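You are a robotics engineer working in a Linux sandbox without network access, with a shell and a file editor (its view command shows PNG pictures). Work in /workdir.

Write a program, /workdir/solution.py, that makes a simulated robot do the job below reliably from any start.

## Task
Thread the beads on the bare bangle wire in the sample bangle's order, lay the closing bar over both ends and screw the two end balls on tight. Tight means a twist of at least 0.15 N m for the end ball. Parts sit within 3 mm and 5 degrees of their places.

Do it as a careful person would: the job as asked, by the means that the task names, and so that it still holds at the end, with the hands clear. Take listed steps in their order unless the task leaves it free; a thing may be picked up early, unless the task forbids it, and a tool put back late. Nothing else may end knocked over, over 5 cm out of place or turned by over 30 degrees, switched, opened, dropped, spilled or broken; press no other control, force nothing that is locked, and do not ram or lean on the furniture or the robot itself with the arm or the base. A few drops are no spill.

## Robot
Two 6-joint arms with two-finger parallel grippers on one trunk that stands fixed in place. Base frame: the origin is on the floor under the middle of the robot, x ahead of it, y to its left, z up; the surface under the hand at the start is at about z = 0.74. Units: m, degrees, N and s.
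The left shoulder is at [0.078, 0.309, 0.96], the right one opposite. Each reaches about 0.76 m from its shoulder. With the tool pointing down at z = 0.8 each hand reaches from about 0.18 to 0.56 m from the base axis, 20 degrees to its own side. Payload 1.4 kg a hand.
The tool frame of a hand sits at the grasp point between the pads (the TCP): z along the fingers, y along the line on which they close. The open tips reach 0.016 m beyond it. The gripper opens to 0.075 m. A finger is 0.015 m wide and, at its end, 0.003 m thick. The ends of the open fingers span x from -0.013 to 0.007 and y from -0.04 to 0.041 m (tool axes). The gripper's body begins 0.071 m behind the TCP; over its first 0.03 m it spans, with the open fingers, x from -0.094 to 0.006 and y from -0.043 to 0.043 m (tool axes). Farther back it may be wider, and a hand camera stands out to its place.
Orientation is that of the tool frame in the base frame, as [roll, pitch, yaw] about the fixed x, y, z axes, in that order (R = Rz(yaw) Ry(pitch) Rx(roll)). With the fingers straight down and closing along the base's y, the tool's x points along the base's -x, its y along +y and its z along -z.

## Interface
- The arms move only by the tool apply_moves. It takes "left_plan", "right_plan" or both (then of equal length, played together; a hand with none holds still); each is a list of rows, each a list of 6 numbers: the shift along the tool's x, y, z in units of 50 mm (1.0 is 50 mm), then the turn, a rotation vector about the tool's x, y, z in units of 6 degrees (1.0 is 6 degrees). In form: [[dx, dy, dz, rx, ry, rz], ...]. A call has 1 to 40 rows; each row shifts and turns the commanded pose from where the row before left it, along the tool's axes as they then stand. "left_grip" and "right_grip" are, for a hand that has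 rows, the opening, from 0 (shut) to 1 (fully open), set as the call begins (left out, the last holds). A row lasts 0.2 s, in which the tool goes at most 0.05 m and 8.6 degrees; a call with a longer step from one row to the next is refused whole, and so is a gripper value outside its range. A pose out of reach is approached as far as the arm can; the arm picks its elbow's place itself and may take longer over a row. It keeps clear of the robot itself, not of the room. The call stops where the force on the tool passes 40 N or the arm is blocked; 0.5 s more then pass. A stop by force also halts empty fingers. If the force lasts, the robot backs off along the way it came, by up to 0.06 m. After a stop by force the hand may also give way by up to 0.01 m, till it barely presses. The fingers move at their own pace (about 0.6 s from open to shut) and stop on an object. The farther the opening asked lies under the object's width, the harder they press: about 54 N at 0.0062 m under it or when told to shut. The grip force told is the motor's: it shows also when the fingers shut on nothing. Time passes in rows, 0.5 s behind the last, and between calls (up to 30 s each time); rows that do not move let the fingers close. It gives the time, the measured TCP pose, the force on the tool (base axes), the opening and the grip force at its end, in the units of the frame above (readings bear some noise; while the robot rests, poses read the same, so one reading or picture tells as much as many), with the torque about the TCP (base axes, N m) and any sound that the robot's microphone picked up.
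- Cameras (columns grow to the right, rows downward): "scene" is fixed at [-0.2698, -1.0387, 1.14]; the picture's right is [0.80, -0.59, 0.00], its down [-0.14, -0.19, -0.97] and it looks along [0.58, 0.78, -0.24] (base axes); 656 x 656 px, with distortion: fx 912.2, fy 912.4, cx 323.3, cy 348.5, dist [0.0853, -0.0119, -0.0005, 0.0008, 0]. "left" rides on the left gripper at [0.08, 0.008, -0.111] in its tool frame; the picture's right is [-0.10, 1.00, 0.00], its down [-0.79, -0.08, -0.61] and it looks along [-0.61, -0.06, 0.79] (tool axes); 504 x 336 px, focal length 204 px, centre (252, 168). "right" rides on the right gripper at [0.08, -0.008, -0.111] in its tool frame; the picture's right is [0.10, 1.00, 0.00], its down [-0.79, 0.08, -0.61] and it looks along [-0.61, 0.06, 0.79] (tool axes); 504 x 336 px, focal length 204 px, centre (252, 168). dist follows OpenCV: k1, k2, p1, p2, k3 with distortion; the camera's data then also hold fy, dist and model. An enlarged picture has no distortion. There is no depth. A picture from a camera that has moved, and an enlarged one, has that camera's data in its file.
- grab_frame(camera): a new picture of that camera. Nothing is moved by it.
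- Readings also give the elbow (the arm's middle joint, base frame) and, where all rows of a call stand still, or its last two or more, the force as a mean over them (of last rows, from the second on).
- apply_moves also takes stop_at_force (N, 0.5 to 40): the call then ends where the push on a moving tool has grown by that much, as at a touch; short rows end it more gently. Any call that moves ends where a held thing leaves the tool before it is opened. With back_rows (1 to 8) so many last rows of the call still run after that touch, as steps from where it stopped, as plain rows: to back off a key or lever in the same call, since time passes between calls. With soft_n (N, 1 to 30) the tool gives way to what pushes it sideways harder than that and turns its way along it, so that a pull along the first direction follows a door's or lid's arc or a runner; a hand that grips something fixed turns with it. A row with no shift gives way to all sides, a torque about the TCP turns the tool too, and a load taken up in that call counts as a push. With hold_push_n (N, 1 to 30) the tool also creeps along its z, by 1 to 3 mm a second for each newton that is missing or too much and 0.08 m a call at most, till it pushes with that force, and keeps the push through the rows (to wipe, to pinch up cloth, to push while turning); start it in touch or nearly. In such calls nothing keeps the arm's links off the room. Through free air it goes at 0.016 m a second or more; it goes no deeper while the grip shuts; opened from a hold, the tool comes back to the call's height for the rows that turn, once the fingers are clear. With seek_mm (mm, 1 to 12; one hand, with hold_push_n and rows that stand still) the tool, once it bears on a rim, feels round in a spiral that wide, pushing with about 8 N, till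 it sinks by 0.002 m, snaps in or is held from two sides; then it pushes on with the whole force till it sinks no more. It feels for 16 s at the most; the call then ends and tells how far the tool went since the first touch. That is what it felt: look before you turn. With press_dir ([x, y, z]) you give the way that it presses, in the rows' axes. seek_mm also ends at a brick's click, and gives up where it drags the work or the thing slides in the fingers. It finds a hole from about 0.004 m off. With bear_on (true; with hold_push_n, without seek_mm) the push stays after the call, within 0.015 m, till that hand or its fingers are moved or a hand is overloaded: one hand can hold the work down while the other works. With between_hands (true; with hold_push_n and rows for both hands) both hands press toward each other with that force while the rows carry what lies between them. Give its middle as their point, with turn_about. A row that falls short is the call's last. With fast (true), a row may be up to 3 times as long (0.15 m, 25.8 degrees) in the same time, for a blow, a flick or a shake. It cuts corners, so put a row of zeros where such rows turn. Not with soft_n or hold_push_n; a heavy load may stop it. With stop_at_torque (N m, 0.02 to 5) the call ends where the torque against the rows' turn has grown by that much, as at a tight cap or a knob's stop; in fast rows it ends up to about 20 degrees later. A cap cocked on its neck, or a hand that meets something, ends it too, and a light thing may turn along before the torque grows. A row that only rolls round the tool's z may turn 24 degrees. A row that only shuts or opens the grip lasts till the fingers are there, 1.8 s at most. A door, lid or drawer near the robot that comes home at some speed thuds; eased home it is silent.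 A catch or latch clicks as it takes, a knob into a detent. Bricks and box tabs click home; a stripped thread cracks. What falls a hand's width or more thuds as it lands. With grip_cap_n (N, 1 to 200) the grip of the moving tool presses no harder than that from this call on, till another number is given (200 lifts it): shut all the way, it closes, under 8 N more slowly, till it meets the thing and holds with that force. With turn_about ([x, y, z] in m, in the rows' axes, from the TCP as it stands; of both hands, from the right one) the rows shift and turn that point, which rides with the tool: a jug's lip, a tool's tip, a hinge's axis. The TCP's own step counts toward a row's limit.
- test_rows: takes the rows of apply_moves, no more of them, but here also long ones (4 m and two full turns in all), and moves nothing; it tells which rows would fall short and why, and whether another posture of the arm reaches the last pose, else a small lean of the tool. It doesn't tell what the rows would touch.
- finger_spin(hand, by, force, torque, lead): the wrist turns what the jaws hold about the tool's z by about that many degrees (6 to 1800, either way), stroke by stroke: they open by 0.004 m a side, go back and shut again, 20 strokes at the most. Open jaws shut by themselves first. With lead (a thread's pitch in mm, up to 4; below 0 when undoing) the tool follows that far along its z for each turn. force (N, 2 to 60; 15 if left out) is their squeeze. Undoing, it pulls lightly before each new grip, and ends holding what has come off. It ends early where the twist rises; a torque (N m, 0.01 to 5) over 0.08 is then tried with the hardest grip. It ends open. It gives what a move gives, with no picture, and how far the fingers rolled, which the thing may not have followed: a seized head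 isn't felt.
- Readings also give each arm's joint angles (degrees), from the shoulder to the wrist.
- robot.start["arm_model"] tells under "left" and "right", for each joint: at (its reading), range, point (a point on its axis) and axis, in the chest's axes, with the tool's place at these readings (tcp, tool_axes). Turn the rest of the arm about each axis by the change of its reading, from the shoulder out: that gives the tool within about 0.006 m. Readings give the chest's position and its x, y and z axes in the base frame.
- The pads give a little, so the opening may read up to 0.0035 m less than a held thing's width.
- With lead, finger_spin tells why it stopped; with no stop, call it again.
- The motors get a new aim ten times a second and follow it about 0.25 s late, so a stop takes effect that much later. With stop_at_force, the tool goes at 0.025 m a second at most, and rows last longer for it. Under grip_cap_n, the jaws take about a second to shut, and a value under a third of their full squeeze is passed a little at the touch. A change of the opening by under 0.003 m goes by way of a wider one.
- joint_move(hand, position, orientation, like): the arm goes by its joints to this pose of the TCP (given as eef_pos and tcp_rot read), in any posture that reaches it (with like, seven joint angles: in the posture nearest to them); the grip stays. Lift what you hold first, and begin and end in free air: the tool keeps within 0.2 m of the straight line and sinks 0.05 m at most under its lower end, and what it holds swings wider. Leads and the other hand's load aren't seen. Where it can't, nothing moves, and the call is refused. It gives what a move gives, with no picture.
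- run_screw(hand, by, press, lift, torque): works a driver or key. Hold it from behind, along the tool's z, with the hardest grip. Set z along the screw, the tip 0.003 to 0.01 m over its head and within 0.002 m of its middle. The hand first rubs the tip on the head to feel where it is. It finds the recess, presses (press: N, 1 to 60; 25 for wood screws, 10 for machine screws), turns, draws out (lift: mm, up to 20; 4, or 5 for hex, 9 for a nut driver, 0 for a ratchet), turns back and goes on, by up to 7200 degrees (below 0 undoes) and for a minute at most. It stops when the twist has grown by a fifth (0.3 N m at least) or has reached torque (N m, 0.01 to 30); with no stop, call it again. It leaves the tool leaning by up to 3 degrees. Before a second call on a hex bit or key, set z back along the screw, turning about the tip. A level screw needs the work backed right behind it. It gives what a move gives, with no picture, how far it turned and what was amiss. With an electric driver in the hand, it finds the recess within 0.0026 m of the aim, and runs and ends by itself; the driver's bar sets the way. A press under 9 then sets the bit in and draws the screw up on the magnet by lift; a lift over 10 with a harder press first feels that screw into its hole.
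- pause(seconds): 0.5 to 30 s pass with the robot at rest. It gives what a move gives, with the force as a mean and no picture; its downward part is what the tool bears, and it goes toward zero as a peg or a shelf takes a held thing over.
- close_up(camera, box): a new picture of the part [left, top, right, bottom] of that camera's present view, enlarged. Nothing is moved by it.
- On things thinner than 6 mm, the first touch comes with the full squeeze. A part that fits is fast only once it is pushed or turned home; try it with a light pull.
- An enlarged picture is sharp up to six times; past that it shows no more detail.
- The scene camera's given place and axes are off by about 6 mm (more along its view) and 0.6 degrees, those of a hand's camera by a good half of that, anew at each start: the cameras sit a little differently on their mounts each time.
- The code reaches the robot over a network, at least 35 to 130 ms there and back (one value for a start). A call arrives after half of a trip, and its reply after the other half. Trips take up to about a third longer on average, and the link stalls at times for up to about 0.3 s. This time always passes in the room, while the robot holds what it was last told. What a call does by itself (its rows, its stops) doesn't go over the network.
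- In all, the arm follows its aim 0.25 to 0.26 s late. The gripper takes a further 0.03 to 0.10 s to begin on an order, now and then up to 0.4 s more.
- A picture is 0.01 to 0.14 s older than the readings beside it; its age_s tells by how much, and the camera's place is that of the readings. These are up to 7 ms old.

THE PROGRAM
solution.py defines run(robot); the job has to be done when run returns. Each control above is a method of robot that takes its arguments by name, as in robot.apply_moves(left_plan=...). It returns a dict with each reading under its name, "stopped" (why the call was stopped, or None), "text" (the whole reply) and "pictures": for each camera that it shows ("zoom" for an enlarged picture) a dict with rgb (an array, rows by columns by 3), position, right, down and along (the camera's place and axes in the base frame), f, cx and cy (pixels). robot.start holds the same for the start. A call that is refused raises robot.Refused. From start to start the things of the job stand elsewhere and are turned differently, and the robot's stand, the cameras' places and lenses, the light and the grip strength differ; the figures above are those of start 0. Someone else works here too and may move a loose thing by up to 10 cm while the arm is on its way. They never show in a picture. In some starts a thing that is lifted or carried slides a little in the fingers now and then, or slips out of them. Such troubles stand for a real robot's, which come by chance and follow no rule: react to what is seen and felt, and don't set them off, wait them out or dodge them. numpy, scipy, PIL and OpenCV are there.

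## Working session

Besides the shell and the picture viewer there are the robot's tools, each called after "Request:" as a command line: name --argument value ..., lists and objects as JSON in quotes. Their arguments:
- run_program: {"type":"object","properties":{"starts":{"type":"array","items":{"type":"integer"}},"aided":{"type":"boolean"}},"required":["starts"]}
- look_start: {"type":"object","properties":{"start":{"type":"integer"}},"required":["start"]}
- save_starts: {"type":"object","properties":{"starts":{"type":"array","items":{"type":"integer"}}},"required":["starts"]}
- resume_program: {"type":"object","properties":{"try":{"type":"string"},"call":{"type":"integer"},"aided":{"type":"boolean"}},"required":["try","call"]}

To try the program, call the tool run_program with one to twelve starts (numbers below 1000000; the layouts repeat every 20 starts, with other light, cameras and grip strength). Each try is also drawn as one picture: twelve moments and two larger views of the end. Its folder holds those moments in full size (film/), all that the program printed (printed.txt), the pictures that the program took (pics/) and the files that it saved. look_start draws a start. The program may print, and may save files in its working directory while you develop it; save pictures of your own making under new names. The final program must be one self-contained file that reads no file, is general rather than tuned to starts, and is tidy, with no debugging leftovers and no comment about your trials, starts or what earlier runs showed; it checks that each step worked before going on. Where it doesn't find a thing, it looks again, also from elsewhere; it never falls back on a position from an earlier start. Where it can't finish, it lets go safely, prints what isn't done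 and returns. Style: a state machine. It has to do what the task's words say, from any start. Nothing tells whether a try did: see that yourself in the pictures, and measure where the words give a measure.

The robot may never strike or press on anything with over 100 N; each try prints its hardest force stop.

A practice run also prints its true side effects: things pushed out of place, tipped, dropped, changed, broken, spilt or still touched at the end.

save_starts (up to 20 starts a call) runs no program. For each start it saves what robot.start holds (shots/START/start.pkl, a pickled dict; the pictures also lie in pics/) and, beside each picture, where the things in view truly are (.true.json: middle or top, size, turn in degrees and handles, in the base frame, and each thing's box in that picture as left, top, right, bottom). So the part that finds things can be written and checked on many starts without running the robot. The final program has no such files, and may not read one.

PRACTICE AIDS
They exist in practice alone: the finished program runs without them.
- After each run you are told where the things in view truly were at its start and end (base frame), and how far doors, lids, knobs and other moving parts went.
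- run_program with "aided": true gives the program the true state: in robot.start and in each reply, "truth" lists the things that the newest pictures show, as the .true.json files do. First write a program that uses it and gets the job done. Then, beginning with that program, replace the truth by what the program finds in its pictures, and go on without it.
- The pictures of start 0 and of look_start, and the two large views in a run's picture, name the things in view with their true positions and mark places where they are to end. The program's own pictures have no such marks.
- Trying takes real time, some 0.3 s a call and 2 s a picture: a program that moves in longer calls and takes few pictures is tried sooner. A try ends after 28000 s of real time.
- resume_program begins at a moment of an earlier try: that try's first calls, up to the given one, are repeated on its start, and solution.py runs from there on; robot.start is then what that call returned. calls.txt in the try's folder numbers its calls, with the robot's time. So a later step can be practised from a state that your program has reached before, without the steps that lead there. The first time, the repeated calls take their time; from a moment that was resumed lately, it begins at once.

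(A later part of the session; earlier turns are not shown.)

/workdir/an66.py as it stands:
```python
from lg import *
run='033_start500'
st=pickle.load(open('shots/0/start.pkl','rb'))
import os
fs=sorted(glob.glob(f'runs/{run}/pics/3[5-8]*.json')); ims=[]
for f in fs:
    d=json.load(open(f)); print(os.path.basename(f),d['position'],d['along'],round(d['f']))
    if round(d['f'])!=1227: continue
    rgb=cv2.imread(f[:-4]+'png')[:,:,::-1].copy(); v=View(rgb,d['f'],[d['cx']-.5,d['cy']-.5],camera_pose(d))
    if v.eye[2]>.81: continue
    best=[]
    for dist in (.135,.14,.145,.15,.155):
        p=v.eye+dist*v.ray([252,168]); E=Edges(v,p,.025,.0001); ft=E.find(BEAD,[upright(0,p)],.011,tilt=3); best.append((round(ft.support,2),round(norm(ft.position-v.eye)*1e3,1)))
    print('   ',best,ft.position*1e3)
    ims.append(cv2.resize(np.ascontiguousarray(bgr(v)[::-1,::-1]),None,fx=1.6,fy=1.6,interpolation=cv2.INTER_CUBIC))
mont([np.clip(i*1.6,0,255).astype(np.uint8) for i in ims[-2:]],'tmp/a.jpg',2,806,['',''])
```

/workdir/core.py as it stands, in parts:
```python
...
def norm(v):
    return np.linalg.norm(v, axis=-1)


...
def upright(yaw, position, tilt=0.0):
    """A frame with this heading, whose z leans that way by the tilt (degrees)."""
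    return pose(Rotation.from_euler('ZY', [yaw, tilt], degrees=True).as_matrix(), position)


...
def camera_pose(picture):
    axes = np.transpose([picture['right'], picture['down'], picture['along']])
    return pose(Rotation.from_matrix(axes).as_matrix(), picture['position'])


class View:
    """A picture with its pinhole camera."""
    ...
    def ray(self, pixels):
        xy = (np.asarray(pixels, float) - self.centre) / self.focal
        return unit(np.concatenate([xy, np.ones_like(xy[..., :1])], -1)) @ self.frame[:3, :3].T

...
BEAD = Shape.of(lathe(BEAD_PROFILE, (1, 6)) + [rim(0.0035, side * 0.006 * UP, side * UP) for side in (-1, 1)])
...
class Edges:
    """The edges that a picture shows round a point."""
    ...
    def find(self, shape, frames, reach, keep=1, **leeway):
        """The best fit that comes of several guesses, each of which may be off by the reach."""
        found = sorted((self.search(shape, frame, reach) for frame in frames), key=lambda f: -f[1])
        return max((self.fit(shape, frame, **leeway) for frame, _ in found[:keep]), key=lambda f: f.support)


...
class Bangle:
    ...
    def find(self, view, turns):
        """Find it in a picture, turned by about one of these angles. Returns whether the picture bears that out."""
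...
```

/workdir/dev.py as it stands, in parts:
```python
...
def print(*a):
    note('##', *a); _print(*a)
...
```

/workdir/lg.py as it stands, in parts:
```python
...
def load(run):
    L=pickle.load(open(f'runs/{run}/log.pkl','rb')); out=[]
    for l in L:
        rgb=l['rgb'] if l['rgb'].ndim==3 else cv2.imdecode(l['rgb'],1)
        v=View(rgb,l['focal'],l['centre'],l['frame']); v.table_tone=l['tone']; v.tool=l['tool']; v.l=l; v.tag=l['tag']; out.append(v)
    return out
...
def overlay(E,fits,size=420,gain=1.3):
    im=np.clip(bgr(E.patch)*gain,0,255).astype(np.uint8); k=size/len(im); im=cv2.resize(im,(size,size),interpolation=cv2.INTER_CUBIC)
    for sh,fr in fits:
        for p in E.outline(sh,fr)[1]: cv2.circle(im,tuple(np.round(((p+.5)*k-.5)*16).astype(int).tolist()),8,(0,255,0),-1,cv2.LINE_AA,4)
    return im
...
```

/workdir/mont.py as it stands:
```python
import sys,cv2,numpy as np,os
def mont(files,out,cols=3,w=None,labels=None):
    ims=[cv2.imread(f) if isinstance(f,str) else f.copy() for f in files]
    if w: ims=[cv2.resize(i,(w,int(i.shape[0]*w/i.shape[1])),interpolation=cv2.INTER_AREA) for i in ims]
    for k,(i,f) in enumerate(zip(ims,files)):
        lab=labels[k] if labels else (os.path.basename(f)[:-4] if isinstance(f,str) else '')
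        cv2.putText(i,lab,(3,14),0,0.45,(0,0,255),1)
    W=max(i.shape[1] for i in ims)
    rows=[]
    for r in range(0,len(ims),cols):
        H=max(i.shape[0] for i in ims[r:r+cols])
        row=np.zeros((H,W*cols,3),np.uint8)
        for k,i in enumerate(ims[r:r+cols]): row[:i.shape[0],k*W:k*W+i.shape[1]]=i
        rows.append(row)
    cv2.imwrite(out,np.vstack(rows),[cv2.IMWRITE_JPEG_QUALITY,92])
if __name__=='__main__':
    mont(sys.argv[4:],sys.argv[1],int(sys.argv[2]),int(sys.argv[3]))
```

```bash
cd /workdir && python3 an66.py; cat lg.py; cat resume.py; cat dev.py; cat exp.py; cat quick.py; cat build.py final.py
```

```text
350_zoom.json [0.3656, -0.0579, 0.9379] [0.9023, 0.3657, -0.2282] 672
360_zoom.json [0.3495, -0.0507, 0.9957] [0.9416, 0.0441, -0.3337] 647
362_zoom.json [0.4442, -0.268, 1.0077] [0.951, 0.0824, -0.298] 1227
364_zoom.json [0.622, -0.2762, 0.8011] [0.9871, 0.1406, 0.0762] 1227
    [(0.36, np.float64(136.0)), (0.45, np.float64(146.7)), (0.67, np.float64(153.3)), (0.83, np.float64(158.7)), (0.85, np.float64(158.9))] [ 771.90 -250.85  754.72]
367_zoom.json [0.6165, -0.2718, 0.773] [0.9875, 0.1445, 0.0629] 1227
    [(0.67, np.float64(136.3)), (0.5, np.float64(143.6)), (0.47, np.float64(143.7)), (0.37, np.float64(152.5)), (0.81, np.float64(156.1))] [ 770.12 -249.89  755.68]
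373_zoom.json [0.6162, -0.2734, 0.7625] [0.988, 0.1395, 0.065] 1227
    [(0.68, np.float64(138.9)), (0.81, np.float64(139.4)), (0.81, np.float64(139.5)), (0.64, np.float64(153.9)), (0.59, np.float64(154.0))] [ 768.33 -250.50  755.39]
379_zoom.json [0.3756, -0.2734, 0.9959] [0.9798, 0.0987, -0.1735] 1227
380_zoom.json [0.3758, -0.2746, 0.9957] [0.9799, 0.0975, -0.174] 609
389_zoom.json [0.2318, 0.3052, 1.1173] [0.5399, -0.0855, -0.8374] 382
import pickle,sys,time,glob
from core import *
from mont import mont
np.set_printoptions(precision=2,suppress=True,linewidth=200,floatmode='fixed',sign=' ')
def load(run):
    L=pickle.load(open(f'runs/{run}/log.pkl','rb')); out=[]
    for l in L:
        rgb=l['rgb'] if l['rgb'].ndim==3 else cv2.imdecode(l['rgb'],1)
        v=View(rgb,l['focal'],l['centre'],l['frame']); v.table_tone=l['tone']; v.tool=l['tool']; v.l=l; v.tag=l['tag']; out.append(v)
    return out
def bgr(v): return np.ascontiguousarray(v.rgb[:,:,::-1])
def overlay(E,fits,size=420,gain=1.3):
    im=np.clip(bgr(E.patch)*gain,0,255).astype(np.uint8); k=size/len(im); im=cv2.resize(im,(size,size),interpolation=cv2.INTER_CUBIC)
    for sh,fr in fits:
        for p in E.outline(sh,fr)[1]: cv2.circle(im,tuple(np.round(((p+.5)*k-.5)*16).astype(int).tolist()),8,(0,255,0),-1,cv2.LINE_AA,4)
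    return im
import json
def truth(s): return json.load(open(f'shots/{s%20}/pics/000_scene.true.json'))['things']
def handviews(run):
    s=int(run.split('start')[1]); st=pickle.load(open(f'shots/{s%20}/start.pkl','rb')); ch={k:Chain(st,k) for k in('left','right')}; out=[]
    for v in load(run):
        h=HandView(dict(rgb=v.rgb,f=v.focal,cx=v.centre[0]+.5,cy=v.centre[1]+.5),ch[v.l['side']],v.l['joints']); h.l=v.l; h.tag=v.tag; h.chain.table_tone=v.l['tone']; out.append(h)
    return out
def snapshot(run,k):
    import core
    d=pickle.loads(pickle.load(open(f'runs/{run}/snaps.pkl','rb'))[k][2]); s=int(run.split('start')[1].split('_')[0])%20
    class R: start=pickle.load(open(f'shots/{s}/start.pkl','rb')); Refused=KeyError
    job=Job(R); seen={}
    for a,v in zip(job.arms,d['arms']): vars(a).update(v)
    def un(x):
        if isinstance(x,list): return [un(v) for v in x]
        if isinstance(x,tuple) and len(x) and isinstance(x[0],str) and x[0].startswith('@'):
            if x[0]=='@arm': return [a for a in job.arms if a.side==x[1]][0]
            if x[0]=='@ref': return seen[x[1]]
            o=seen[x[2]]=object.__new__(getattr(core,x[1]))
            for k,v in x[3].items(): vars(o)[k]=un(v)
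            return o
        return x
    for k,v in d['job'].items(): setattr(job,k,un(v))
    return job
# python3 resume.py RUN SNAP [STATE] [extra files] : builds solution.py that resumes from that snapshot
import sys,pickle,base64,subprocess
run,k=sys.argv[1],int(sys.argv[2]); c,name,b=pickle.load(open(f'runs/{run}/snaps.pkl','rb'))[k]
st=[a for a in sys.argv[3:] if not a.endswith('.py')]
open('tmp/res.py','w').write(f"RESUME={base64.b64encode(b)!r}\nCALLS[0]={c}\nSTATE={st[0] if st else None!r}\n")
subprocess.run(['python3','build.py','dev.py','tmp/res.py']+[a for a in sys.argv[3:] if a.endswith('.py')]); print('call',c,name)
import pickle, time, warnings
warnings.filterwarnings('ignore', 'Gimbal')
np.set_printoptions(precision=2, suppress=True, linewidth=200, floatmode='fixed', sign=' ')
LOG = []
TEXT = open('trace.txt', 'w')
def note(*a):
    _print(f'[{len(LOG) - 1}]', *[round(float(x), 3) if isinstance(x, (float, np.floating)) else x for x in a], file=TEXT, flush=True)
_print = print
def print(*a):
    note('##', *a); _print(*a)
def keep(tag, v, **kw):
    v.entry = dict(tag=tag, rgb=cv2.imencode('.jpg', v.rgb, [cv2.IMWRITE_JPEG_QUALITY, 98, cv2.IMWRITE_JPEG_SAMPLING_FACTOR, cv2.IMWRITE_JPEG_SAMPLING_FACTOR_444])[1], focal=v.focal, centre=v.centre, frame=v.frame, tool=getattr(v, 'tool', None),
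                   tone=v.table_tone if hasattr(v, 'chain') else None, fits=[], **kw)
    LOG.append(v.entry)
    return v
def scene(robot, tag, X, size=0.035):
    p = robot.start['pictures']['scene']; v = View(p['rgb'], p['f'], [p['cx'], p['cy']], camera_pose(p))
    h = size * v.focal / norm(X - v.eye); u = np.clip(v.project(X), h, 656 - h)
    z = robot.close_up(camera='scene', box=[float(a) for a in np.r_[u - h, u + h]])['pictures']['zoom']
    return keep('S ' + tag, View(z['rgb'], z['f'], [z['cx'], z['cy']], camera_pose(z)))
import sys
def _caller():
    f = sys._getframe(2)
    while f.f_code.co_name in ('look_at', '<listcomp>', '<genexpr>', '<lambda>'): f = f.f_back
    return f.f_code.co_name
_look = Arm.look
def _look2(self, box):
    return keep(self.side[0] + ' ' + _caller(), _look(self, box), joints=self.joints, width=self.width, side=self.side)
Arm.look = _look2
_fit = Edges.fit
def _fit2(self, shape, frame, **kw):
    f = _fit(self, shape, frame, **kw)
    name = ([k for k in ('BEAD', 'BALL', 'BAR', 'WIRE_END', 'BALL_MOUTH') if globals()[k] is shape] + ['JOINED'])[0]
    if hasattr(self.view, 'entry') and name != 'BALL_MOUTH':
        e = self.view.entry
        e['fits'].append((name, e['frame'] @ np.linalg.inv(self.view.frame) @ f.frame, f.support))
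        if f.support >= max(s for n, _, s in e['fits'] if n == name):
            e.setdefault('dots', {})[name] = (f.support, self.view.project(place(f.frame, shape.points[shape.seen_from(local(f.frame, self.view.eye))])).astype(np.float32))
    return f
Edges.fit = _fit2
MOVES = []
_move = Arm.move
def _move2(self, *goals, **kw):
    q0 = self.joints; b = self.bias.copy()
    r = _move(self, *goals, **kw)
    MOVES.append((self.side, len(goals), kw.get('free', True), q0, self.solve(goals[-1], self.joints)[0], self.joints, b, (self.here - goals[-1])[:3, 3]))
    extra = [l for l in self.reading['text'].split('\n') if l and not l.startswith(('clock', 'left_', 'right_', 'chest', 'left joints', 'right joints', 'stops so far'))]
    if extra: note('!!', _caller(), ' | '.join(extra)[:200])
    return r
Arm.move = _move2
import functools, base64, traceback
CALLS = [0]
class Counted:
    def __init__(self, robot): self._r = robot; self.start = robot.start; self.Refused = robot.Refused
    def __getattr__(self, k):
        f = getattr(self._r, k)
        def g(**kw):
            CALLS[0] += 1
            return f(**kw)
        return g
def plain(x, seen):
    if isinstance(x, Arm): return ('@arm', x.side)
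    if type(x).__name__ in ('Part', 'Block', 'Bangle', 'Table', 'Grasp', 'Swing'):
        if id(x) in seen: return ('@ref', id(x))
        seen.add(id(x)); return ('@obj', type(x).__name__, id(x), {k: plain(v, seen) for k, v in vars(x).items()})
    if isinstance(x, list): return [plain(v, seen) for v in x]
    return x
def unplain(x, job, seen):
    if isinstance(x, list): return [unplain(v, job, seen) for v in x]
    if isinstance(x, tuple) and len(x) and isinstance(x[0], str) and x[0].startswith('@'):
        if x[0] == '@arm': return [a for a in job.arms if a.side == x[1]][0]
        if x[0] == '@ref': return seen[x[1]]
        o = seen[x[2]] = object.__new__(globals()[x[1]])
        for k, v in x[3].items(): vars(o)[k] = unplain(v, job, seen)
        return o
    return x
SNAPS = []
ARM_KEYS = ('errors', 'table_tone', 'aim', 'bias', 'doubt', 'opening', 'given_mount', 'zero', 'points', 'axes', 'tool', 'foot')
def snap(job, name):
    seen = set()
    pic = {k: (v if k != 'rgb' else v.shape) for k, v in job.arms[0].picture.items()}, {k: (v if k != 'rgb' else v.shape) for k, v in job.arms[1].picture.items()}
    SNAPS.append((CALLS[0], name, pickle.dumps(dict(state=name, pic=pic, job={k: plain(v, seen) for k, v in vars(job).items() if k not in ('robot', 'arms') and not callable(v)}, arms=[{k: getattr(a, k) for k in ARM_KEYS} for a in job.arms]))))
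T0 = time.time()
def traced(f):
    @functools.wraps(f)
    def g(self):
        if sys._getframe(1).f_code.co_name == 'run':
            note('>>', f.__name__, f'call {CALLS[0]} snap {len(SNAPS)} t={self.arm.reading["clock"]:.0f} real={time.time() - T0:.0f}', self.bangle.count if self.bangle else '')
            snap(self, f.__name__)
            if STOP(self, f.__name__): return None
        return f(self)
    return g
STOP = lambda job, name: False
RESUME = None
def run(robot):
    for k, f in list(vars(Job).items()):
        if callable(f) and f.__code__.co_argcount == 1 and not f.__code__.co_flags & 12: setattr(Job, k, traced(f))
    robot = Counted(robot)
    try:
        if RESUME:
            d = pickle.loads(base64.b64decode(RESUME)); seen = {}
            robot.start = dict(robot.start, pictures={s: dict(p, rgb=np.zeros(p['rgb'], np.uint8)) for s, p in zip(('left', 'right'), d['pic'])})
            if 'left_eef_pos' not in robot.start: robot.start = dict(robot.pause(seconds=0.5), arm_model=robot.start['arm_model'], pictures=robot.start['pictures'])
            job = Job(robot)
            for a, v in zip(job.arms, d['arms']): vars(a).update(v)
            for k, v in d['job'].items(): setattr(job, k, unplain(v, job, seen))
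            job.run(getattr(job, globals().get('STATE') or d['state']))
        else:
            job = Job(robot); job.run(job.survey)
    except Exception:
        print('\n'.join(l[:160] for l in traceback.format_exc().split('\n') if '^^' not in l)[-900:])
    finally:
        pickle.dump(MOVES, open('moves.pkl', 'wb'))
        pickle.dump(LOG, open('log.pkl', 'wb'))
        pickle.dump(SNAPS, open('snaps.pkl', 'wb'))

HANDS = np.array([[0.2829, 0.4316, 1.0017, 0.3206, -0.2312, 1.0036], [0.2829, 0.4341, 1.0008, 0.2953, -0.1559, 1.0034], [0.2806, 0.1823, 1.0034, 0.2712, -0.4457, 1.0021], [0.3076, 0.2408, 1.0039, 0.2865, -0.4233, 1.0025], [0.2194, 0.5041, 1.0032, 0.2653, -0.0615, 1.0036], [0.2902, 0.4146, 1.0023, 0.3196, -0.2734, 1.0054], [0.2741, 0.4441, 1.0015, 0.2989, -0.155, 1.0053], [0.2792, 0.4407, 1.0045, 0.2907, -0.1678, 1.0031], [0.2642, 0.0732, 1.0038, 0.2852, -0.1736, 1.0036], [0.2795, 0.437, 1.0024, 0.2407, -0.4864, 1.0034], [0.2498, 0.4748, 1.0281, 0.2609, -0.0829, 1.0257], [0.2999, 0.2563, 1.0251, 0.2634, -0.0705, 1.0037], [0.3077, 0.1284, 1.0039, 0.2639, -0.4654, 1.0052], [0.259, 0.4629, 1.0012, 0.3018, -0.1425, 1.0036], [0.3186, 0.2332, 1.0038, 0.2832, -0.431, 1.0028], [0.262, 0.0826, 1.0038, 0.2704, -0.1964, 1.0344], [0.326, 0.2243, 1.0036, 0.269, -0.0633, 1.0028], [0.2696, 0.4523, 1.0028, 0.2533, -0.4723, 1.0305], [0.2765, 0.4382, 1.0004, 0.322, -0.2283, 1.0037], [0.3085, 0.1328, 1.0038, 0.3016, -0.1421, 1.0032]])
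def layout(job): return -1 if RESUME else int(norm(HANDS - np.r_[job.robot.start['left_eef_pos'], job.robot.start['right_eef_pos']]).argmin())
def _stop(job, name):
    return job.troubles > 9
STOP = _stop
def true_offset(job):
    t = job.arm.reading.get('truth')
    if not t: return None
    t = t['things'] if isinstance(t, dict) and 'things' in t else t
    if isinstance(t, dict): t = [x for v in t.values() for x in (v['things'] if isinstance(v, dict) else v)]
    w = [x for x in t if 'bare bangle' in x['name']]
    if not w: return 'nowire'
    tip = np.r_[w[0]['centre'][:2], WIRE_TOP_Z] + job.bangle.end * 0.036 * level(90 + wrap(w[0]['yaw'] - 90, 180))
    b = min((x for x in t if 'bead' in x['name'] or 'ball' in x['name'] or 'closing' in x['name']), key=lambda x: norm(x['centre'] - tip))
    return local(upright(job.yaw, tip + job.part.height / 2 * UP), b['centre']) * 1e3, b.get('tilt')
_note = note
def note(*a):
    _note(*a)
    if a and isinstance(a[0], str) and a[0] == '  sunk':
        f = sys._getframe(1)
        while not isinstance(f.f_locals.get('self'), Job): f = f.f_back
        try:
            t = true_offset(f.f_locals['self'])
            if t: _note('  true', *t)
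        except Exception as e: _note('  true?', repr(e))
_settle = Arm.settle
def _settle2(self, *a, **k):
    _settle(self, *a, **k)
    f = sys._getframe(1)
    if f.f_code.co_name in ('thread', 'start_ball'):
        note('  above'); note('  sunk', f.f_locals['self'].off_wire() * 1e3)
Arm.settle = _settle2
def run_down(self):
    self.stroke(180, 8, TURNING_GRIP_N, SEAT_TWIST_NM)
    self.arm.nudge(0.03 * UP, step=0.01)
    return self.check
Job.run_down = run_down
import glob,sys
parts=[open(f).read().strip('\n') for f in sorted(glob.glob('/workdir/src/*.py'))]
open('/workdir/core.py','w').write('\n\n\n'.join(parts)+'\nnote=print\n')
open('/workdir/solution.py','w').write('\n\n\n'.join(parts+[open(f).read().strip('\n') for f in sys.argv[1:]])+'\n')
import glob,re
parts=[open(f).read().strip('\n') for f in sorted(glob.glob('/workdir/src/*.py'))]
lines=[l for l in '\n\n\n'.join(parts).split('\n') if not l.strip().startswith('note(') and not l.endswith('#dev')]
open('/workdir/solution.py','w').write('\n'.join(lines)+'\n')
assert not re.search(r'\bnote\(','\n'.join(lines))
compile('\n'.join(lines),'solution.py','exec'); print(len(lines),'lines')
```

```bash
cd /workdir && cat > solution.py <<'EOF'
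import numpy as np, cv2, pickle
def run(robot):
    r = robot.pause(seconds=0.5)
    print({k: r[k] for k in r if k.startswith('right')})
    out = {}
    g = robot.grab_frame(camera='right'); out['hand'] = g['pictures']['right']
    t = g.get('truth'); pickle.dump(t, open('truth.pkl', 'wb'))
    s = robot.grab_frame(camera='scene'); p = s['pictures']['scene']; out['scene'] = p
    X = np.array([0.72, -0.26, 0.76]) - p['position']
    u = np.array([p['cx'], p['cy']]) + p['f'] * np.array([X @ p['right'], X @ p['down']]) / (X @ p['along'])
    box = [float(a) for a in np.r_[u - 60, u + 60]]
    out['z0'] = robot.close_up(camera='scene', box=box)['pictures']['zoom']
    out['h0'] = robot.close_up(camera='right', box=[192, 130, 312, 210])['pictures']['zoom']
    for i, w in enumerate((0.024, 0.019, 0.015, 0.011)):
        r = robot.apply_moves(right_plan=[[0] * 6], right_grip=w / 0.075)
        z = robot.close_up(camera='right', box=[192, 130, 312, 210])
        out[f'h{i + 1}'] = z['pictures']['zoom']
        print(w, r['right_width'], r['right_eef_pos'], r['right_force'], str(z.get('truth'))[:400])
    pickle.dump(out, open('out.pkl', 'wb'))
EOF
```

```text
(no output)
```

Request:
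resume_program --try "033_start500" --call 337 --aided true

```text
start 500: the program ran to its end; ended at 468 s after 13 calls; force stops 0; side effects: wb beadl4 is still touched; picture: runs/034_start500/film.png
truly, at the start (base frame, m): teal bead middle [0.436, -0.423, 0.746], turned 170.0 degrees; white bead middle [0.319, -0.256, 0.746], turned -151.0 degrees; pink bead middle [0.463, 0.197, 0.753], turned -137.0 degrees; yellow bead middle [0.604, -0.072, 0.746], turned -130.0 degrees; white bead middle [0.708, -0.31, 0.746], turned 76.0 degrees; purple bead middle [0.375, 0.134, 0.746], turned 119.0 degrees; teal bead middle [0.554, -0.345, 0.753], turned 118.0 degrees; white bead middle [0.403, -0.029, 0.746], turned 104.0 degrees; pink bead middle [0.337, 0.032, 0.746], turned -112.0 degrees; yellow bead middle [0.42, 0.022, 0.746], turned 65.0 degrees; white bead middle [0.619, -0.274, 0.746], turned -125.0 degrees; purple bead middle [0.485, 0.316, 0.746], turned 163.0 degrees; closing bar middle [0.607, 0.388, 0.758], turned -56.0 degrees; end ball middle [0.397, -0.084, 0.747], turned -155.0 degrees; end ball middle [0.35, -0.089, 0.747], turned -29.0 degrees; red bead middle [0.451, -0.171, 0.753], turned -90.0 degrees
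truly, at the end (base frame, m): teal bead middle [0.498, -0.07, 0.789], turned 168.0 degrees; white bead middle [0.498, -0.014, 0.837], turned -175.0 degrees; pink bead middle [0.498, -0.015, 0.811], turned -102.0 degrees; yellow bead middle [0.498, -0.086, 0.824], turned -177.0 degrees; white bead middle [0.765, -0.257, 0.746], turned 76.0 degrees; purple bead middle [0.375, 0.134, 0.746], turned 119.0 degrees; teal bead middle [0.498, -0.03, 0.789], turned 168.0 degrees; white bead middle [0.498, -0.021, 0.799], turned 85.0 degrees; pink bead middle [0.498, -0.085, 0.811], turned 179.0 degrees; yellow bead middle [0.498, -0.014, 0.824], turned 46.0 degrees; white bead middle [0.498, -0.079, 0.799], turned -157.0 degrees; purple bead middle [0.485, 0.316, 0.746], turned 163.0 degrees; closing bar middle [0.607, 0.388, 0.758], turned -56.0 degrees; end ball middle [0.397, -0.084, 0.747], turned -155.0 degrees; end ball middle [0.35, -0.089, 0.747], turned -29.0 degrees; sample bangle middle [0.796, -0.07, 0.835], turned -99.0 degrees
{'right_eef_pos': [0.7524, -0.2542, 0.7678], 'right_tcp_rot': [177.9, 56.0, -177.0], 'right_force': [-3.5, 0.2, 0.3], 'right_mean force': [-3.23, -0.41, 0.05], 'right_moment': [-0.02, -0.06, 0.0], 'right_width': 0.0314, 'right_gripper_force': 0.1, 'right_joint angles': [3.4, 78.2, 0.0, 43.0, 2.8, 88.2, 0.2], 'right_elbow': [0.3378, -0.284, 1.014]}
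0.024 0.0238 [0.7532, -0.2542, 0.7696] [-2.0, 0.3, -0.3] [{'name': 'teal bead', 'centre': [0.498, -0.07, 0.789], 'size': [0.016, 0.016, 0.012], 'yaw': 168.0, 'tilt': 56, 'foot_top_z': [0.777, 0.801]}, {'name': 'white bead', 'centre': [0.498, -0.014, 0.837], 'size': [0.016, 0.016, 0.012], 'yaw': -175.0, 'tilt': 6, 'foot_top_z': [0.83, 0.843]}, {'name': 'pink bead', 'centre': [0.498, -0.015, 0.811], 'size': [0.016, 0.016, 0.012], 'yaw': -102.0, 'tilt': 20
0.019 0.0187 [0.7538, -0.2541, 0.7705] [17.3, 1.1, -4.6] [{'name': 'teal bead', 'centre': [0.498, -0.07, 0.789], 'size': [0.016, 0.016, 0.012], 'yaw': 168.0, 'tilt': 56, 'foot_top_z': [0.777, 0.801]}, {'name': 'white bead', 'centre': [0.498, -0.014, 0.837], 'size': [0.016, 0.016, 0.012], 'yaw': -175.0, 'tilt': 6, 'foot_top_z': [0.83, 0.843]}, {'name': 'pink bead', 'centre': [0.498, -0.015, 0.811], 'size': [0.016, 0.016, 0.012], 'yaw': -102.0, 'tilt': 20
0.015 0.0154 [0.7533, -0.2541, 0.7691] [0.2, -0.5, 0.6] [{'name': 'teal bead', 'centre': [0.498, -0.07, 0.789], 'size': [0.016, 0.016, 0.012], 'yaw': 168.0, 'tilt': 56, 'foot_top_z': [0.777, 0.801]}, {'name': 'white bead', 'centre': [0.498, -0.014, 0.837], 'size': [0.016, 0.016, 0.012], 'yaw': -175.0, 'tilt': 6, 'foot_top_z': [0.83, 0.843]}, {'name': 'pink bead', 'centre': [0.498, -0.015, 0.811], 'size': [0.016, 0.016, 0.012], 'yaw': -102.0, 'tilt': 20
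0.011 0.0146 [0.754, -0.2542, 0.7692] [5.9, -0.3, 0.4] [{'name': 'teal bead', 'centre': [0.498, -0.07, 0.789], 'size': [0.016, 0.016, 0.012], 'yaw': 168.0, 'tilt': 56, 'foot_top_z': [0.777, 0.801]}, {'name': 'white bead', 'centre': [0.498, -0.014, 0.837], 'size': [0.016, 0.016, 0.012], 'yaw': -175.0, 'tilt': 6, 'foot_top_z': [0.83, 0.843]}, {'name': 'pink bead', 'centre': [0.498, -0.015, 0.811], 'size': [0.016, 0.016, 0.012], 'yaw': -102.0, 'tilt': 20
```

```bash
cd /workdir && cat > an67.py <<'EOF'
import pickle,numpy as np,cv2
from mont import mont
o=pickle.load(open('runs/034_start500/out.pkl','rb'))
ims=[];names=[]
for k,p in o.items():
    if k=='scene': continue
    im=p['rgb'][:,:,::-1]
    if k[0]=='h': im=im[::-1,::-1]
    ims.append(np.clip(np.ascontiguousarray(im)*1.4,0,255).astype(np.uint8)); names.append(k); print(k,p['position'],p['along'])
mont(ims,'tmp/a.jpg',3,560,names)
EOF
python3 an67.py
```

```text
hand [ 0.6161 -0.2733  0.7622] [0.988  0.1397 0.0653]
z0 [ 0.0092 -0.8017  1.1181] [ 0.551   0.7861 -0.2803]
h0 [ 0.6161 -0.2733  0.7622] [0.988  0.1397 0.0653]
h1 [ 0.617  -0.2731  0.7634] [0.9881 0.1381 0.0688]
h2 [ 0.6173 -0.2733  0.7648] [0.9883 0.1387 0.0637]
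h3 [ 0.6171 -0.2732  0.764 ] [0.9884 0.1389 0.0621]
h4 [ 0.6176 -0.2733  0.7634] [0.9881 0.1384 0.0671]
```

View /workdir/tmp/a.jpg

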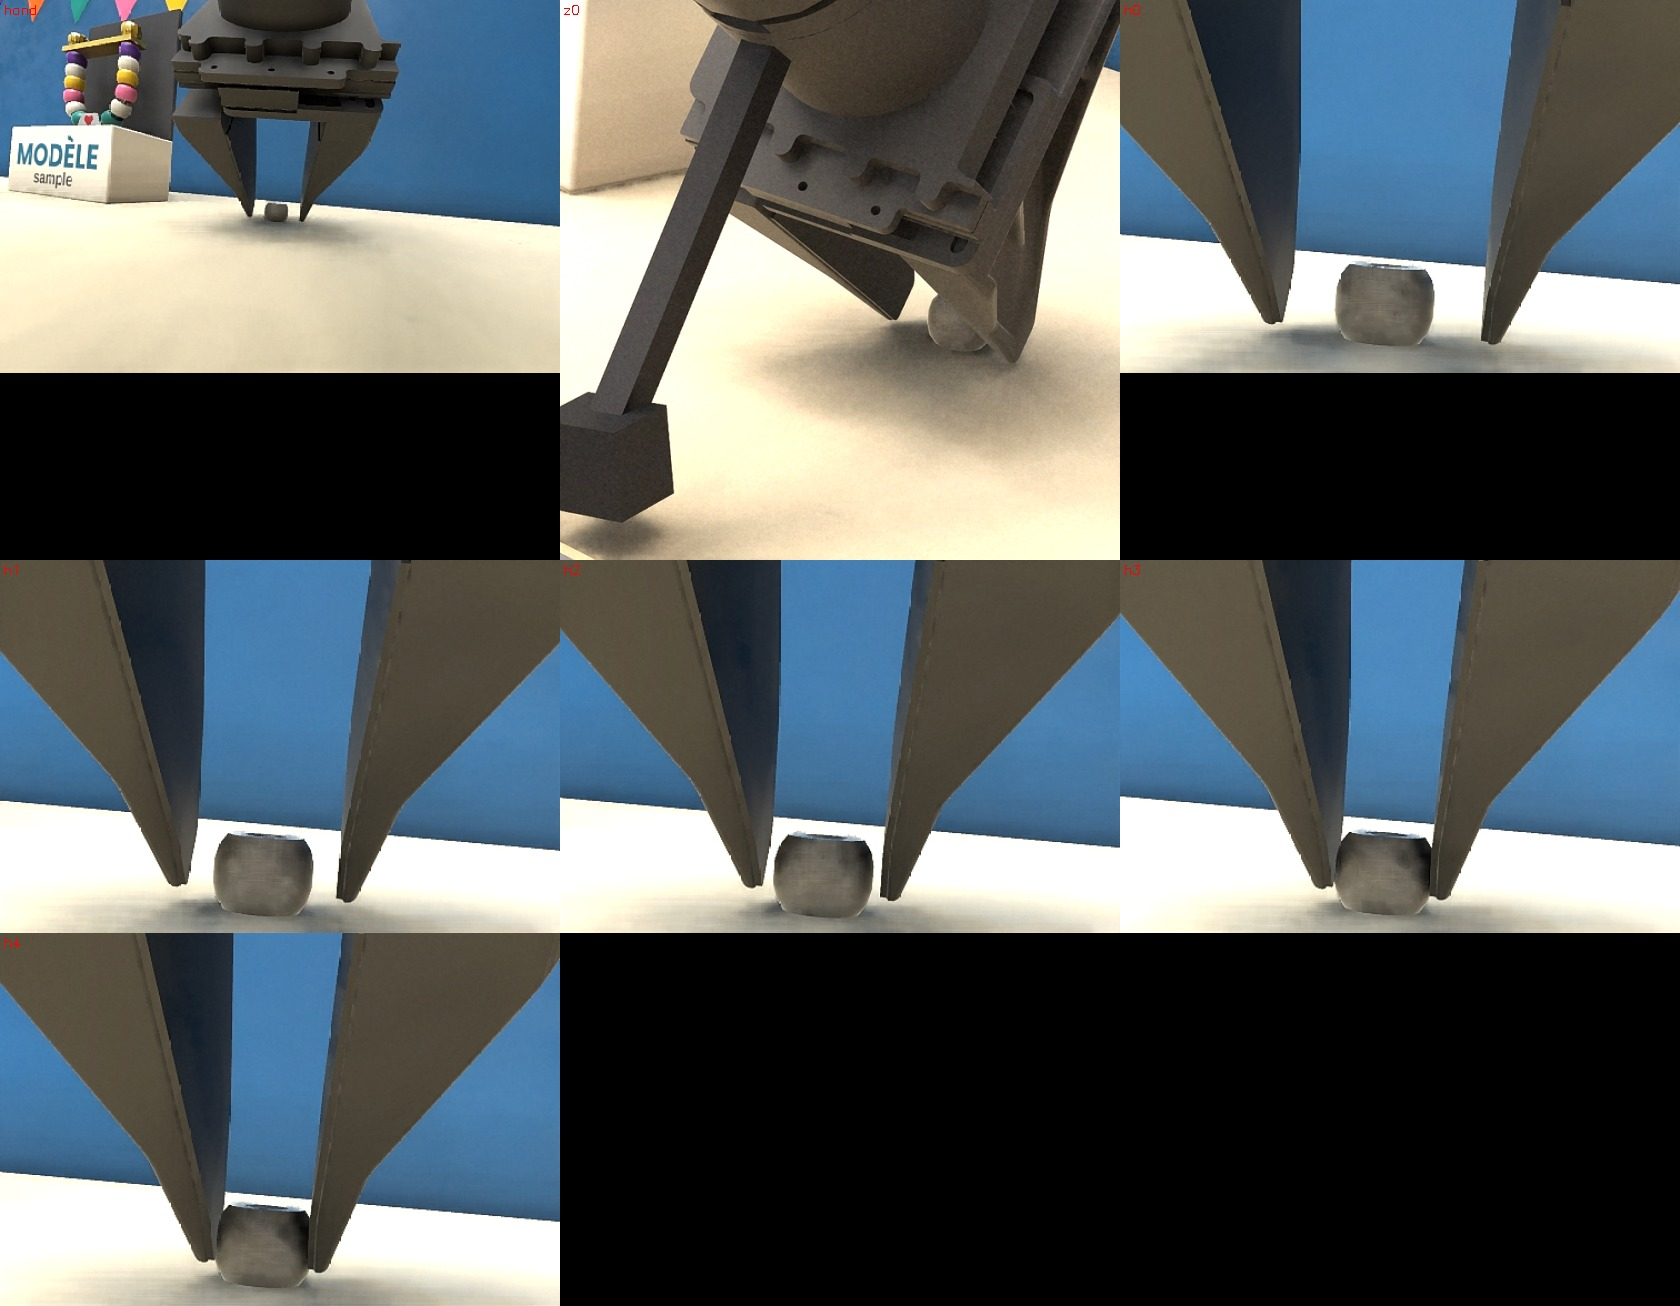

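```bash
cd /workdir && cat > solution.py <<'EOF'
import numpy as np, cv2, pickle
def run(robot):
    out = {}
    r = robot.apply_moves(right_plan=[[0] * 6], right_grip=0, grip_cap_n=25)
    print(r['right_width'], r['right_eef_pos'], r['right_force'], r['text'][-200:])
    for i in range(8):
        r = robot.apply_moves(right_plan=[[0] * 6]) if i < 4 else robot.pause(seconds=0.5)
        z = robot.close_up(camera='right', box=[132, 90, 372, 250])
        out[f'h{i + 1}'] = z['pictures']['zoom']
        print(r['right_width'], r['right_eef_pos'], r['right_force'], r['right_joint angles'])
    pickle.dump(out, open('out.pkl', 'wb'))
EOF
```

```text
(no output)
```

Request:
resume_program --try "033_start500" --call 337 --aided true

```text
start 500: the program ran to its end; ended at 472 s after 17 calls; force stops 0; side effects: none; picture: runs/035_start500/film.png
truly, at the start (base frame, m): teal bead middle [0.436, -0.423, 0.746], turned 170.0 degrees; white bead middle [0.319, -0.256, 0.746], turned -151.0 degrees; pink bead middle [0.463, 0.197, 0.753], turned -137.0 degrees; yellow bead middle [0.604, -0.072, 0.746], turned -130.0 degrees; white bead middle [0.708, -0.31, 0.746], turned 76.0 degrees; purple bead middle [0.375, 0.134, 0.746], turned 119.0 degrees; teal bead middle [0.554, -0.345, 0.753], turned 118.0 degrees; white bead middle [0.403, -0.029, 0.746], turned 104.0 degrees; pink bead middle [0.337, 0.032, 0.746], turned -112.0 degrees; yellow bead middle [0.42, 0.022, 0.746], turned 65.0 degrees; white bead middle [0.619, -0.274, 0.746], turned -125.0 degrees; purple bead middle [0.485, 0.316, 0.746], turned 163.0 degrees; closing bar middle [0.607, 0.388, 0.758], turned -56.0 degrees; end ball middle [0.397, -0.084, 0.747], turned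 -155.0 degrees; end ball middle [0.35, -0.089, 0.747], turned -29.0 degrees; red bead middle [0.451, -0.171, 0.753], turned -90.0 degrees
truly, at the end (base frame, m): teal bead middle [0.498, -0.07, 0.789], turned 168.0 degrees; white bead middle [0.498, -0.014, 0.837], turned -175.0 degrees; pink bead middle [0.498, -0.015, 0.811], turned -102.0 degrees; yellow bead middle [0.498, -0.086, 0.824], turned -177.0 degrees; white bead middle [0.967, -0.204, 0.748], turned 142.0 degrees; purple bead middle [0.375, 0.134, 0.746], turned 119.0 degrees; teal bead middle [0.498, -0.03, 0.789], turned 168.0 degrees; white bead middle [0.498, -0.021, 0.799], turned 85.0 degrees; pink bead middle [0.498, -0.085, 0.811], turned 179.0 degrees; yellow bead middle [0.498, -0.014, 0.824], turned 46.0 degrees; white bead middle [0.498, -0.079, 0.799], turned -157.0 degrees; purple bead middle [0.485, 0.316, 0.746], turned 163.0 degrees; closing bar middle [0.607, 0.388, 0.758], turned -56.0 degrees; end ball middle [0.397, -0.084, 0.747], turned -155.0 degrees; end ball middle [0.35, -0.089, 0.747], turned -29.0 degrees; sample bangle middle [0.796, -0.07, 0.835], turned -99.0 degrees
0.0 [0.7523, -0.2544, 0.7675] [3.0, 0.1, -0.8] elbow: [0.3379, -0.284, 1.0128]
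right joints allow a turn about the tool's z of: [120.0, -120.0]
chest position: [-0.0, -0.0001, 0.9599]
chest axes: [[1.0, 0.0, 0.0], [0.0, 1.0, 0.0], [0.0, 0.0, 1.0]]
0.0 [0.7523, -0.2544, 0.7675] [3.3, -0.1, 0.1] [3.3, 78.4, 0.0, 42.6, 3.1, 88.3, 0.3]
0.0 [0.7523, -0.2544, 0.7675] [3.0, 0.5, -0.7] [3.3, 78.4, 0.0, 42.6, 3.1, 88.3, 0.3]
0.0 [0.7523, -0.2544, 0.7675] [3.8, 0.5, -1.0] [3.3, 78.4, 0.0, 42.6, 3.1, 88.3, 0.3]
0.0 [0.7523, -0.2544, 0.7675] [3.8, -0.1, -0.7] [3.3, 78.4, 0.0, 42.6, 3.1, 88.3, 0.3]
0.0 [0.7523, -0.2544, 0.7675] [2.6, 0.0, -0.2] [3.3, 78.4, 0.0, 42.6, 3.1, 88.3, 0.3]
0.0 [0.7523, -0.2544, 0.7675] [2.9, 0.4, 0.0] [3.3, 78.4, 0.0, 42.6, 3.1, 88.3, 0.3]
0.0 [0.7523, -0.2543, 0.7675] [2.9, -0.2, -0.1] [3.4, 78.4, 0.0, 42.6, 3.1, 88.3, 0.3]
0.0 [0.7522, -0.2543, 0.7675] [3.3, -0.1, -0.9] [3.4, 78.4, 0.0, 42.6, 3.1, 88.3, 0.3]
```

```bash
cd /workdir && ls runs/035_start500/film runs/035_start500; cat runs/035_start500/calls.txt | tail -20
```

```text
runs/035_start500:
calls.txt
film
film.png
out.pkl
pics
printed.txt
solution.py

runs/035_start500/film:
00_463s.png
01_463s.png
02_463s.png
03_463s.png
04_463s.png
05_463s.png
06_472s.png
07_472s.png
08_472s.png
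09_472s.png
10_472s.png
11_472s.png
335 461.8 s apply_moves
336 462.6 s apply_moves
337 462.6 s close_up
338 464.6 s apply_moves
339 465.3 s apply_moves
340 465.4 s close_up
341 466.1 s apply_moves
342 466.2 s close_up
343 466.9 s apply_moves
344 467.0 s close_up
345 467.7 s apply_moves
346 467.8 s close_up
347 468.8 s pause
348 468.9 s close_up
349 469.9 s pause
350 469.9 s close_up
351 471.0 s pause
352 471.1 s close_up
353 472.1 s pause
354 472.1 s close_up
```

View /workdir/runs/035_start500/film.png

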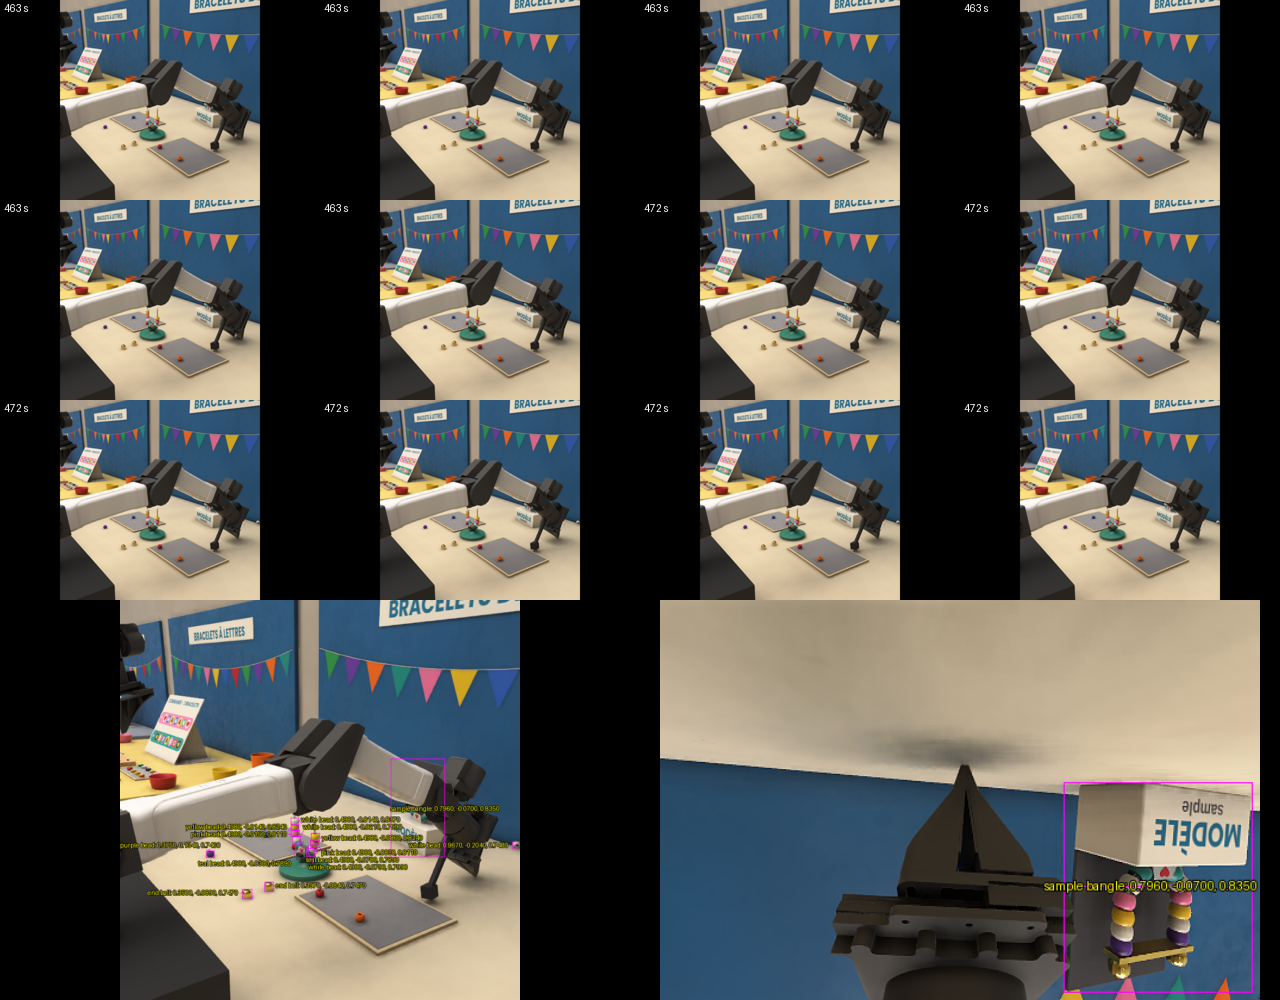

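```bash
cd /workdir && cat > solution.py <<'EOF'
import numpy as np, cv2, pickle
def run(robot):
    out = {}
    for i, cap in enumerate((4, 12, 25, 54)):
        r = robot.apply_moves(right_plan=[[0] * 6], right_grip=0, grip_cap_n=cap)
        z = robot.close_up(camera='right', box=[192, 130, 312, 210])
        out[f'h{i + 1}'] = z['pictures']['zoom']
        print(cap, r['clock'], r['right_width'], r['right_gripper_force'], r['right_eef_pos'], r['right_force'])
    p = robot.grab_frame(camera='scene')['pictures']['scene']
    X = np.array([0.765, -0.257, 0.75]) - p['position']
    u = np.array([p['cx'], p['cy']]) + p['f'] * np.array([X @ p['right'], X @ p['down']]) / (X @ p['along'])
    out['z0'] = robot.close_up(camera='scene', box=[float(a) for a in np.r_[u - 40, u + 40]])['pictures']['zoom']
    pickle.dump(out, open('out.pkl', 'wb'))
EOF
```

```text
(no output)
```

Request:
resume_program --try "033_start500" --call 337

```text
start 500: the program ran to its end; ended at 469 s after 10 calls; force stops 0; side effects: wb beadl4 is still touched; picture: runs/036_start500/film.png
truly, at the start (base frame, m): teal bead middle [0.436, -0.423, 0.746], turned 170.0 degrees; white bead middle [0.319, -0.256, 0.746], turned -151.0 degrees; pink bead middle [0.463, 0.197, 0.753], turned -137.0 degrees; yellow bead middle [0.604, -0.072, 0.746], turned -130.0 degrees; white bead middle [0.708, -0.31, 0.746], turned 76.0 degrees; purple bead middle [0.375, 0.134, 0.746], turned 119.0 degrees; teal bead middle [0.554, -0.345, 0.753], turned 118.0 degrees; white bead middle [0.403, -0.029, 0.746], turned 104.0 degrees; pink bead middle [0.337, 0.032, 0.746], turned -112.0 degrees; yellow bead middle [0.42, 0.022, 0.746], turned 65.0 degrees; white bead middle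 [0.619, -0.274, 0.746], turned -125.0 degrees; purple bead middle [0.485, 0.316, 0.746], turned 163.0 degrees; closing bar middle [0.607, 0.388, 0.758], turned -56.0 degrees; end ball middle [0.397, -0.084, 0.747], turned -155.0 degrees; end ball middle [0.35, -0.089, 0.747], turned -29.0 degrees; red bead middle [0.451, -0.171, 0.753], turned -90.0 degrees
truly, at the end (base frame, m): teal bead middle [0.498, -0.07, 0.789], turned 168.0 degrees; white bead middle [0.498, -0.014, 0.837], turned -175.0 degrees; pink bead middle [0.498, -0.015, 0.811], turned -102.0 degrees; yellow bead middle [0.498, -0.086, 0.824], turned -177.0 degrees; white bead middle [0.764, -0.256, 0.747], turned 76.0 degrees; purple bead middle [0.375, 0.134, 0.746], turned 119.0 degrees; teal bead middle [0.498, -0.03, 0.789], turned 168.0 degrees; white bead middle [0.498, -0.021, 0.799], turned 85.0 degrees; pink bead middle [0.498, -0.085, 0.811], turned 179.0 degrees; yellow bead middle [0.498, -0.014, 0.824], turned 46.0 degrees; white bead middle [0.498, -0.079, 0.799], turned -157.0 degrees; purple bead middle [0.485, 0.316, 0.746], turned 163.0 degrees; closing bar middle [0.607, 0.388, 0.758], turned -56.0 degrees; end ball middle [0.397, -0.084, 0.747], turned -155.0 degrees; end ball middle [0.35, -0.089, 0.747], turned -29.0 degrees; sample bangle middle [0.796, -0.07, 0.835], turned -99.0 degrees
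4 465.1 0.0151 6.0 [0.7536, -0.2538, 0.7714] [-4.1, 0.2, 0.8]
12 466.4 0.0149 9.5 [0.7533, -0.2534, 0.772] [-5.9, -1.9, 0.5]
25 467.7 0.0146 25.2 [0.7541, -0.2538, 0.7713] [4.5, -0.3, 0.0]
54 468.5 0.0143 54.8 [0.7537, -0.2538, 0.7721] [0.8, 0.5, 0.2]
```

```bash
cd /workdir && cat > an68.py <<'EOF'
from lg import *
run='033_start500'
ims=[];names=[]
for n in (364,367,373):
    f=f'runs/{run}/pics/{n}_zoom.json'; d=json.load(open(f))
    rgb=cv2.imread(f[:-4]+'png')[:,:,::-1].copy(); v=View(rgb,d['f'],[d['cx']-.5,d['cy']-.5],camera_pose(d))
    for dist in (.144,.148,.152,.156):
        p=v.eye+dist*v.ray([252,168]); E=Edges(v,p,.0245,.0001); ft=E.find(BEAD,[upright(0,p)],.011,tilt=3)
        E2=Edges(v,ft.position,.0125,.0001)
        ims.append(overlay(E2,[(BEAD,ft.frame)],gain=1.2)); names.append(f'{n} {dist} {ft.support:.2f} {norm(ft.position-v.eye)*1e3:.1f}')
mont(ims,'tmp/a.jpg',4,420,names)
EOF
python3 an68.py
```

```text
(no output)
```

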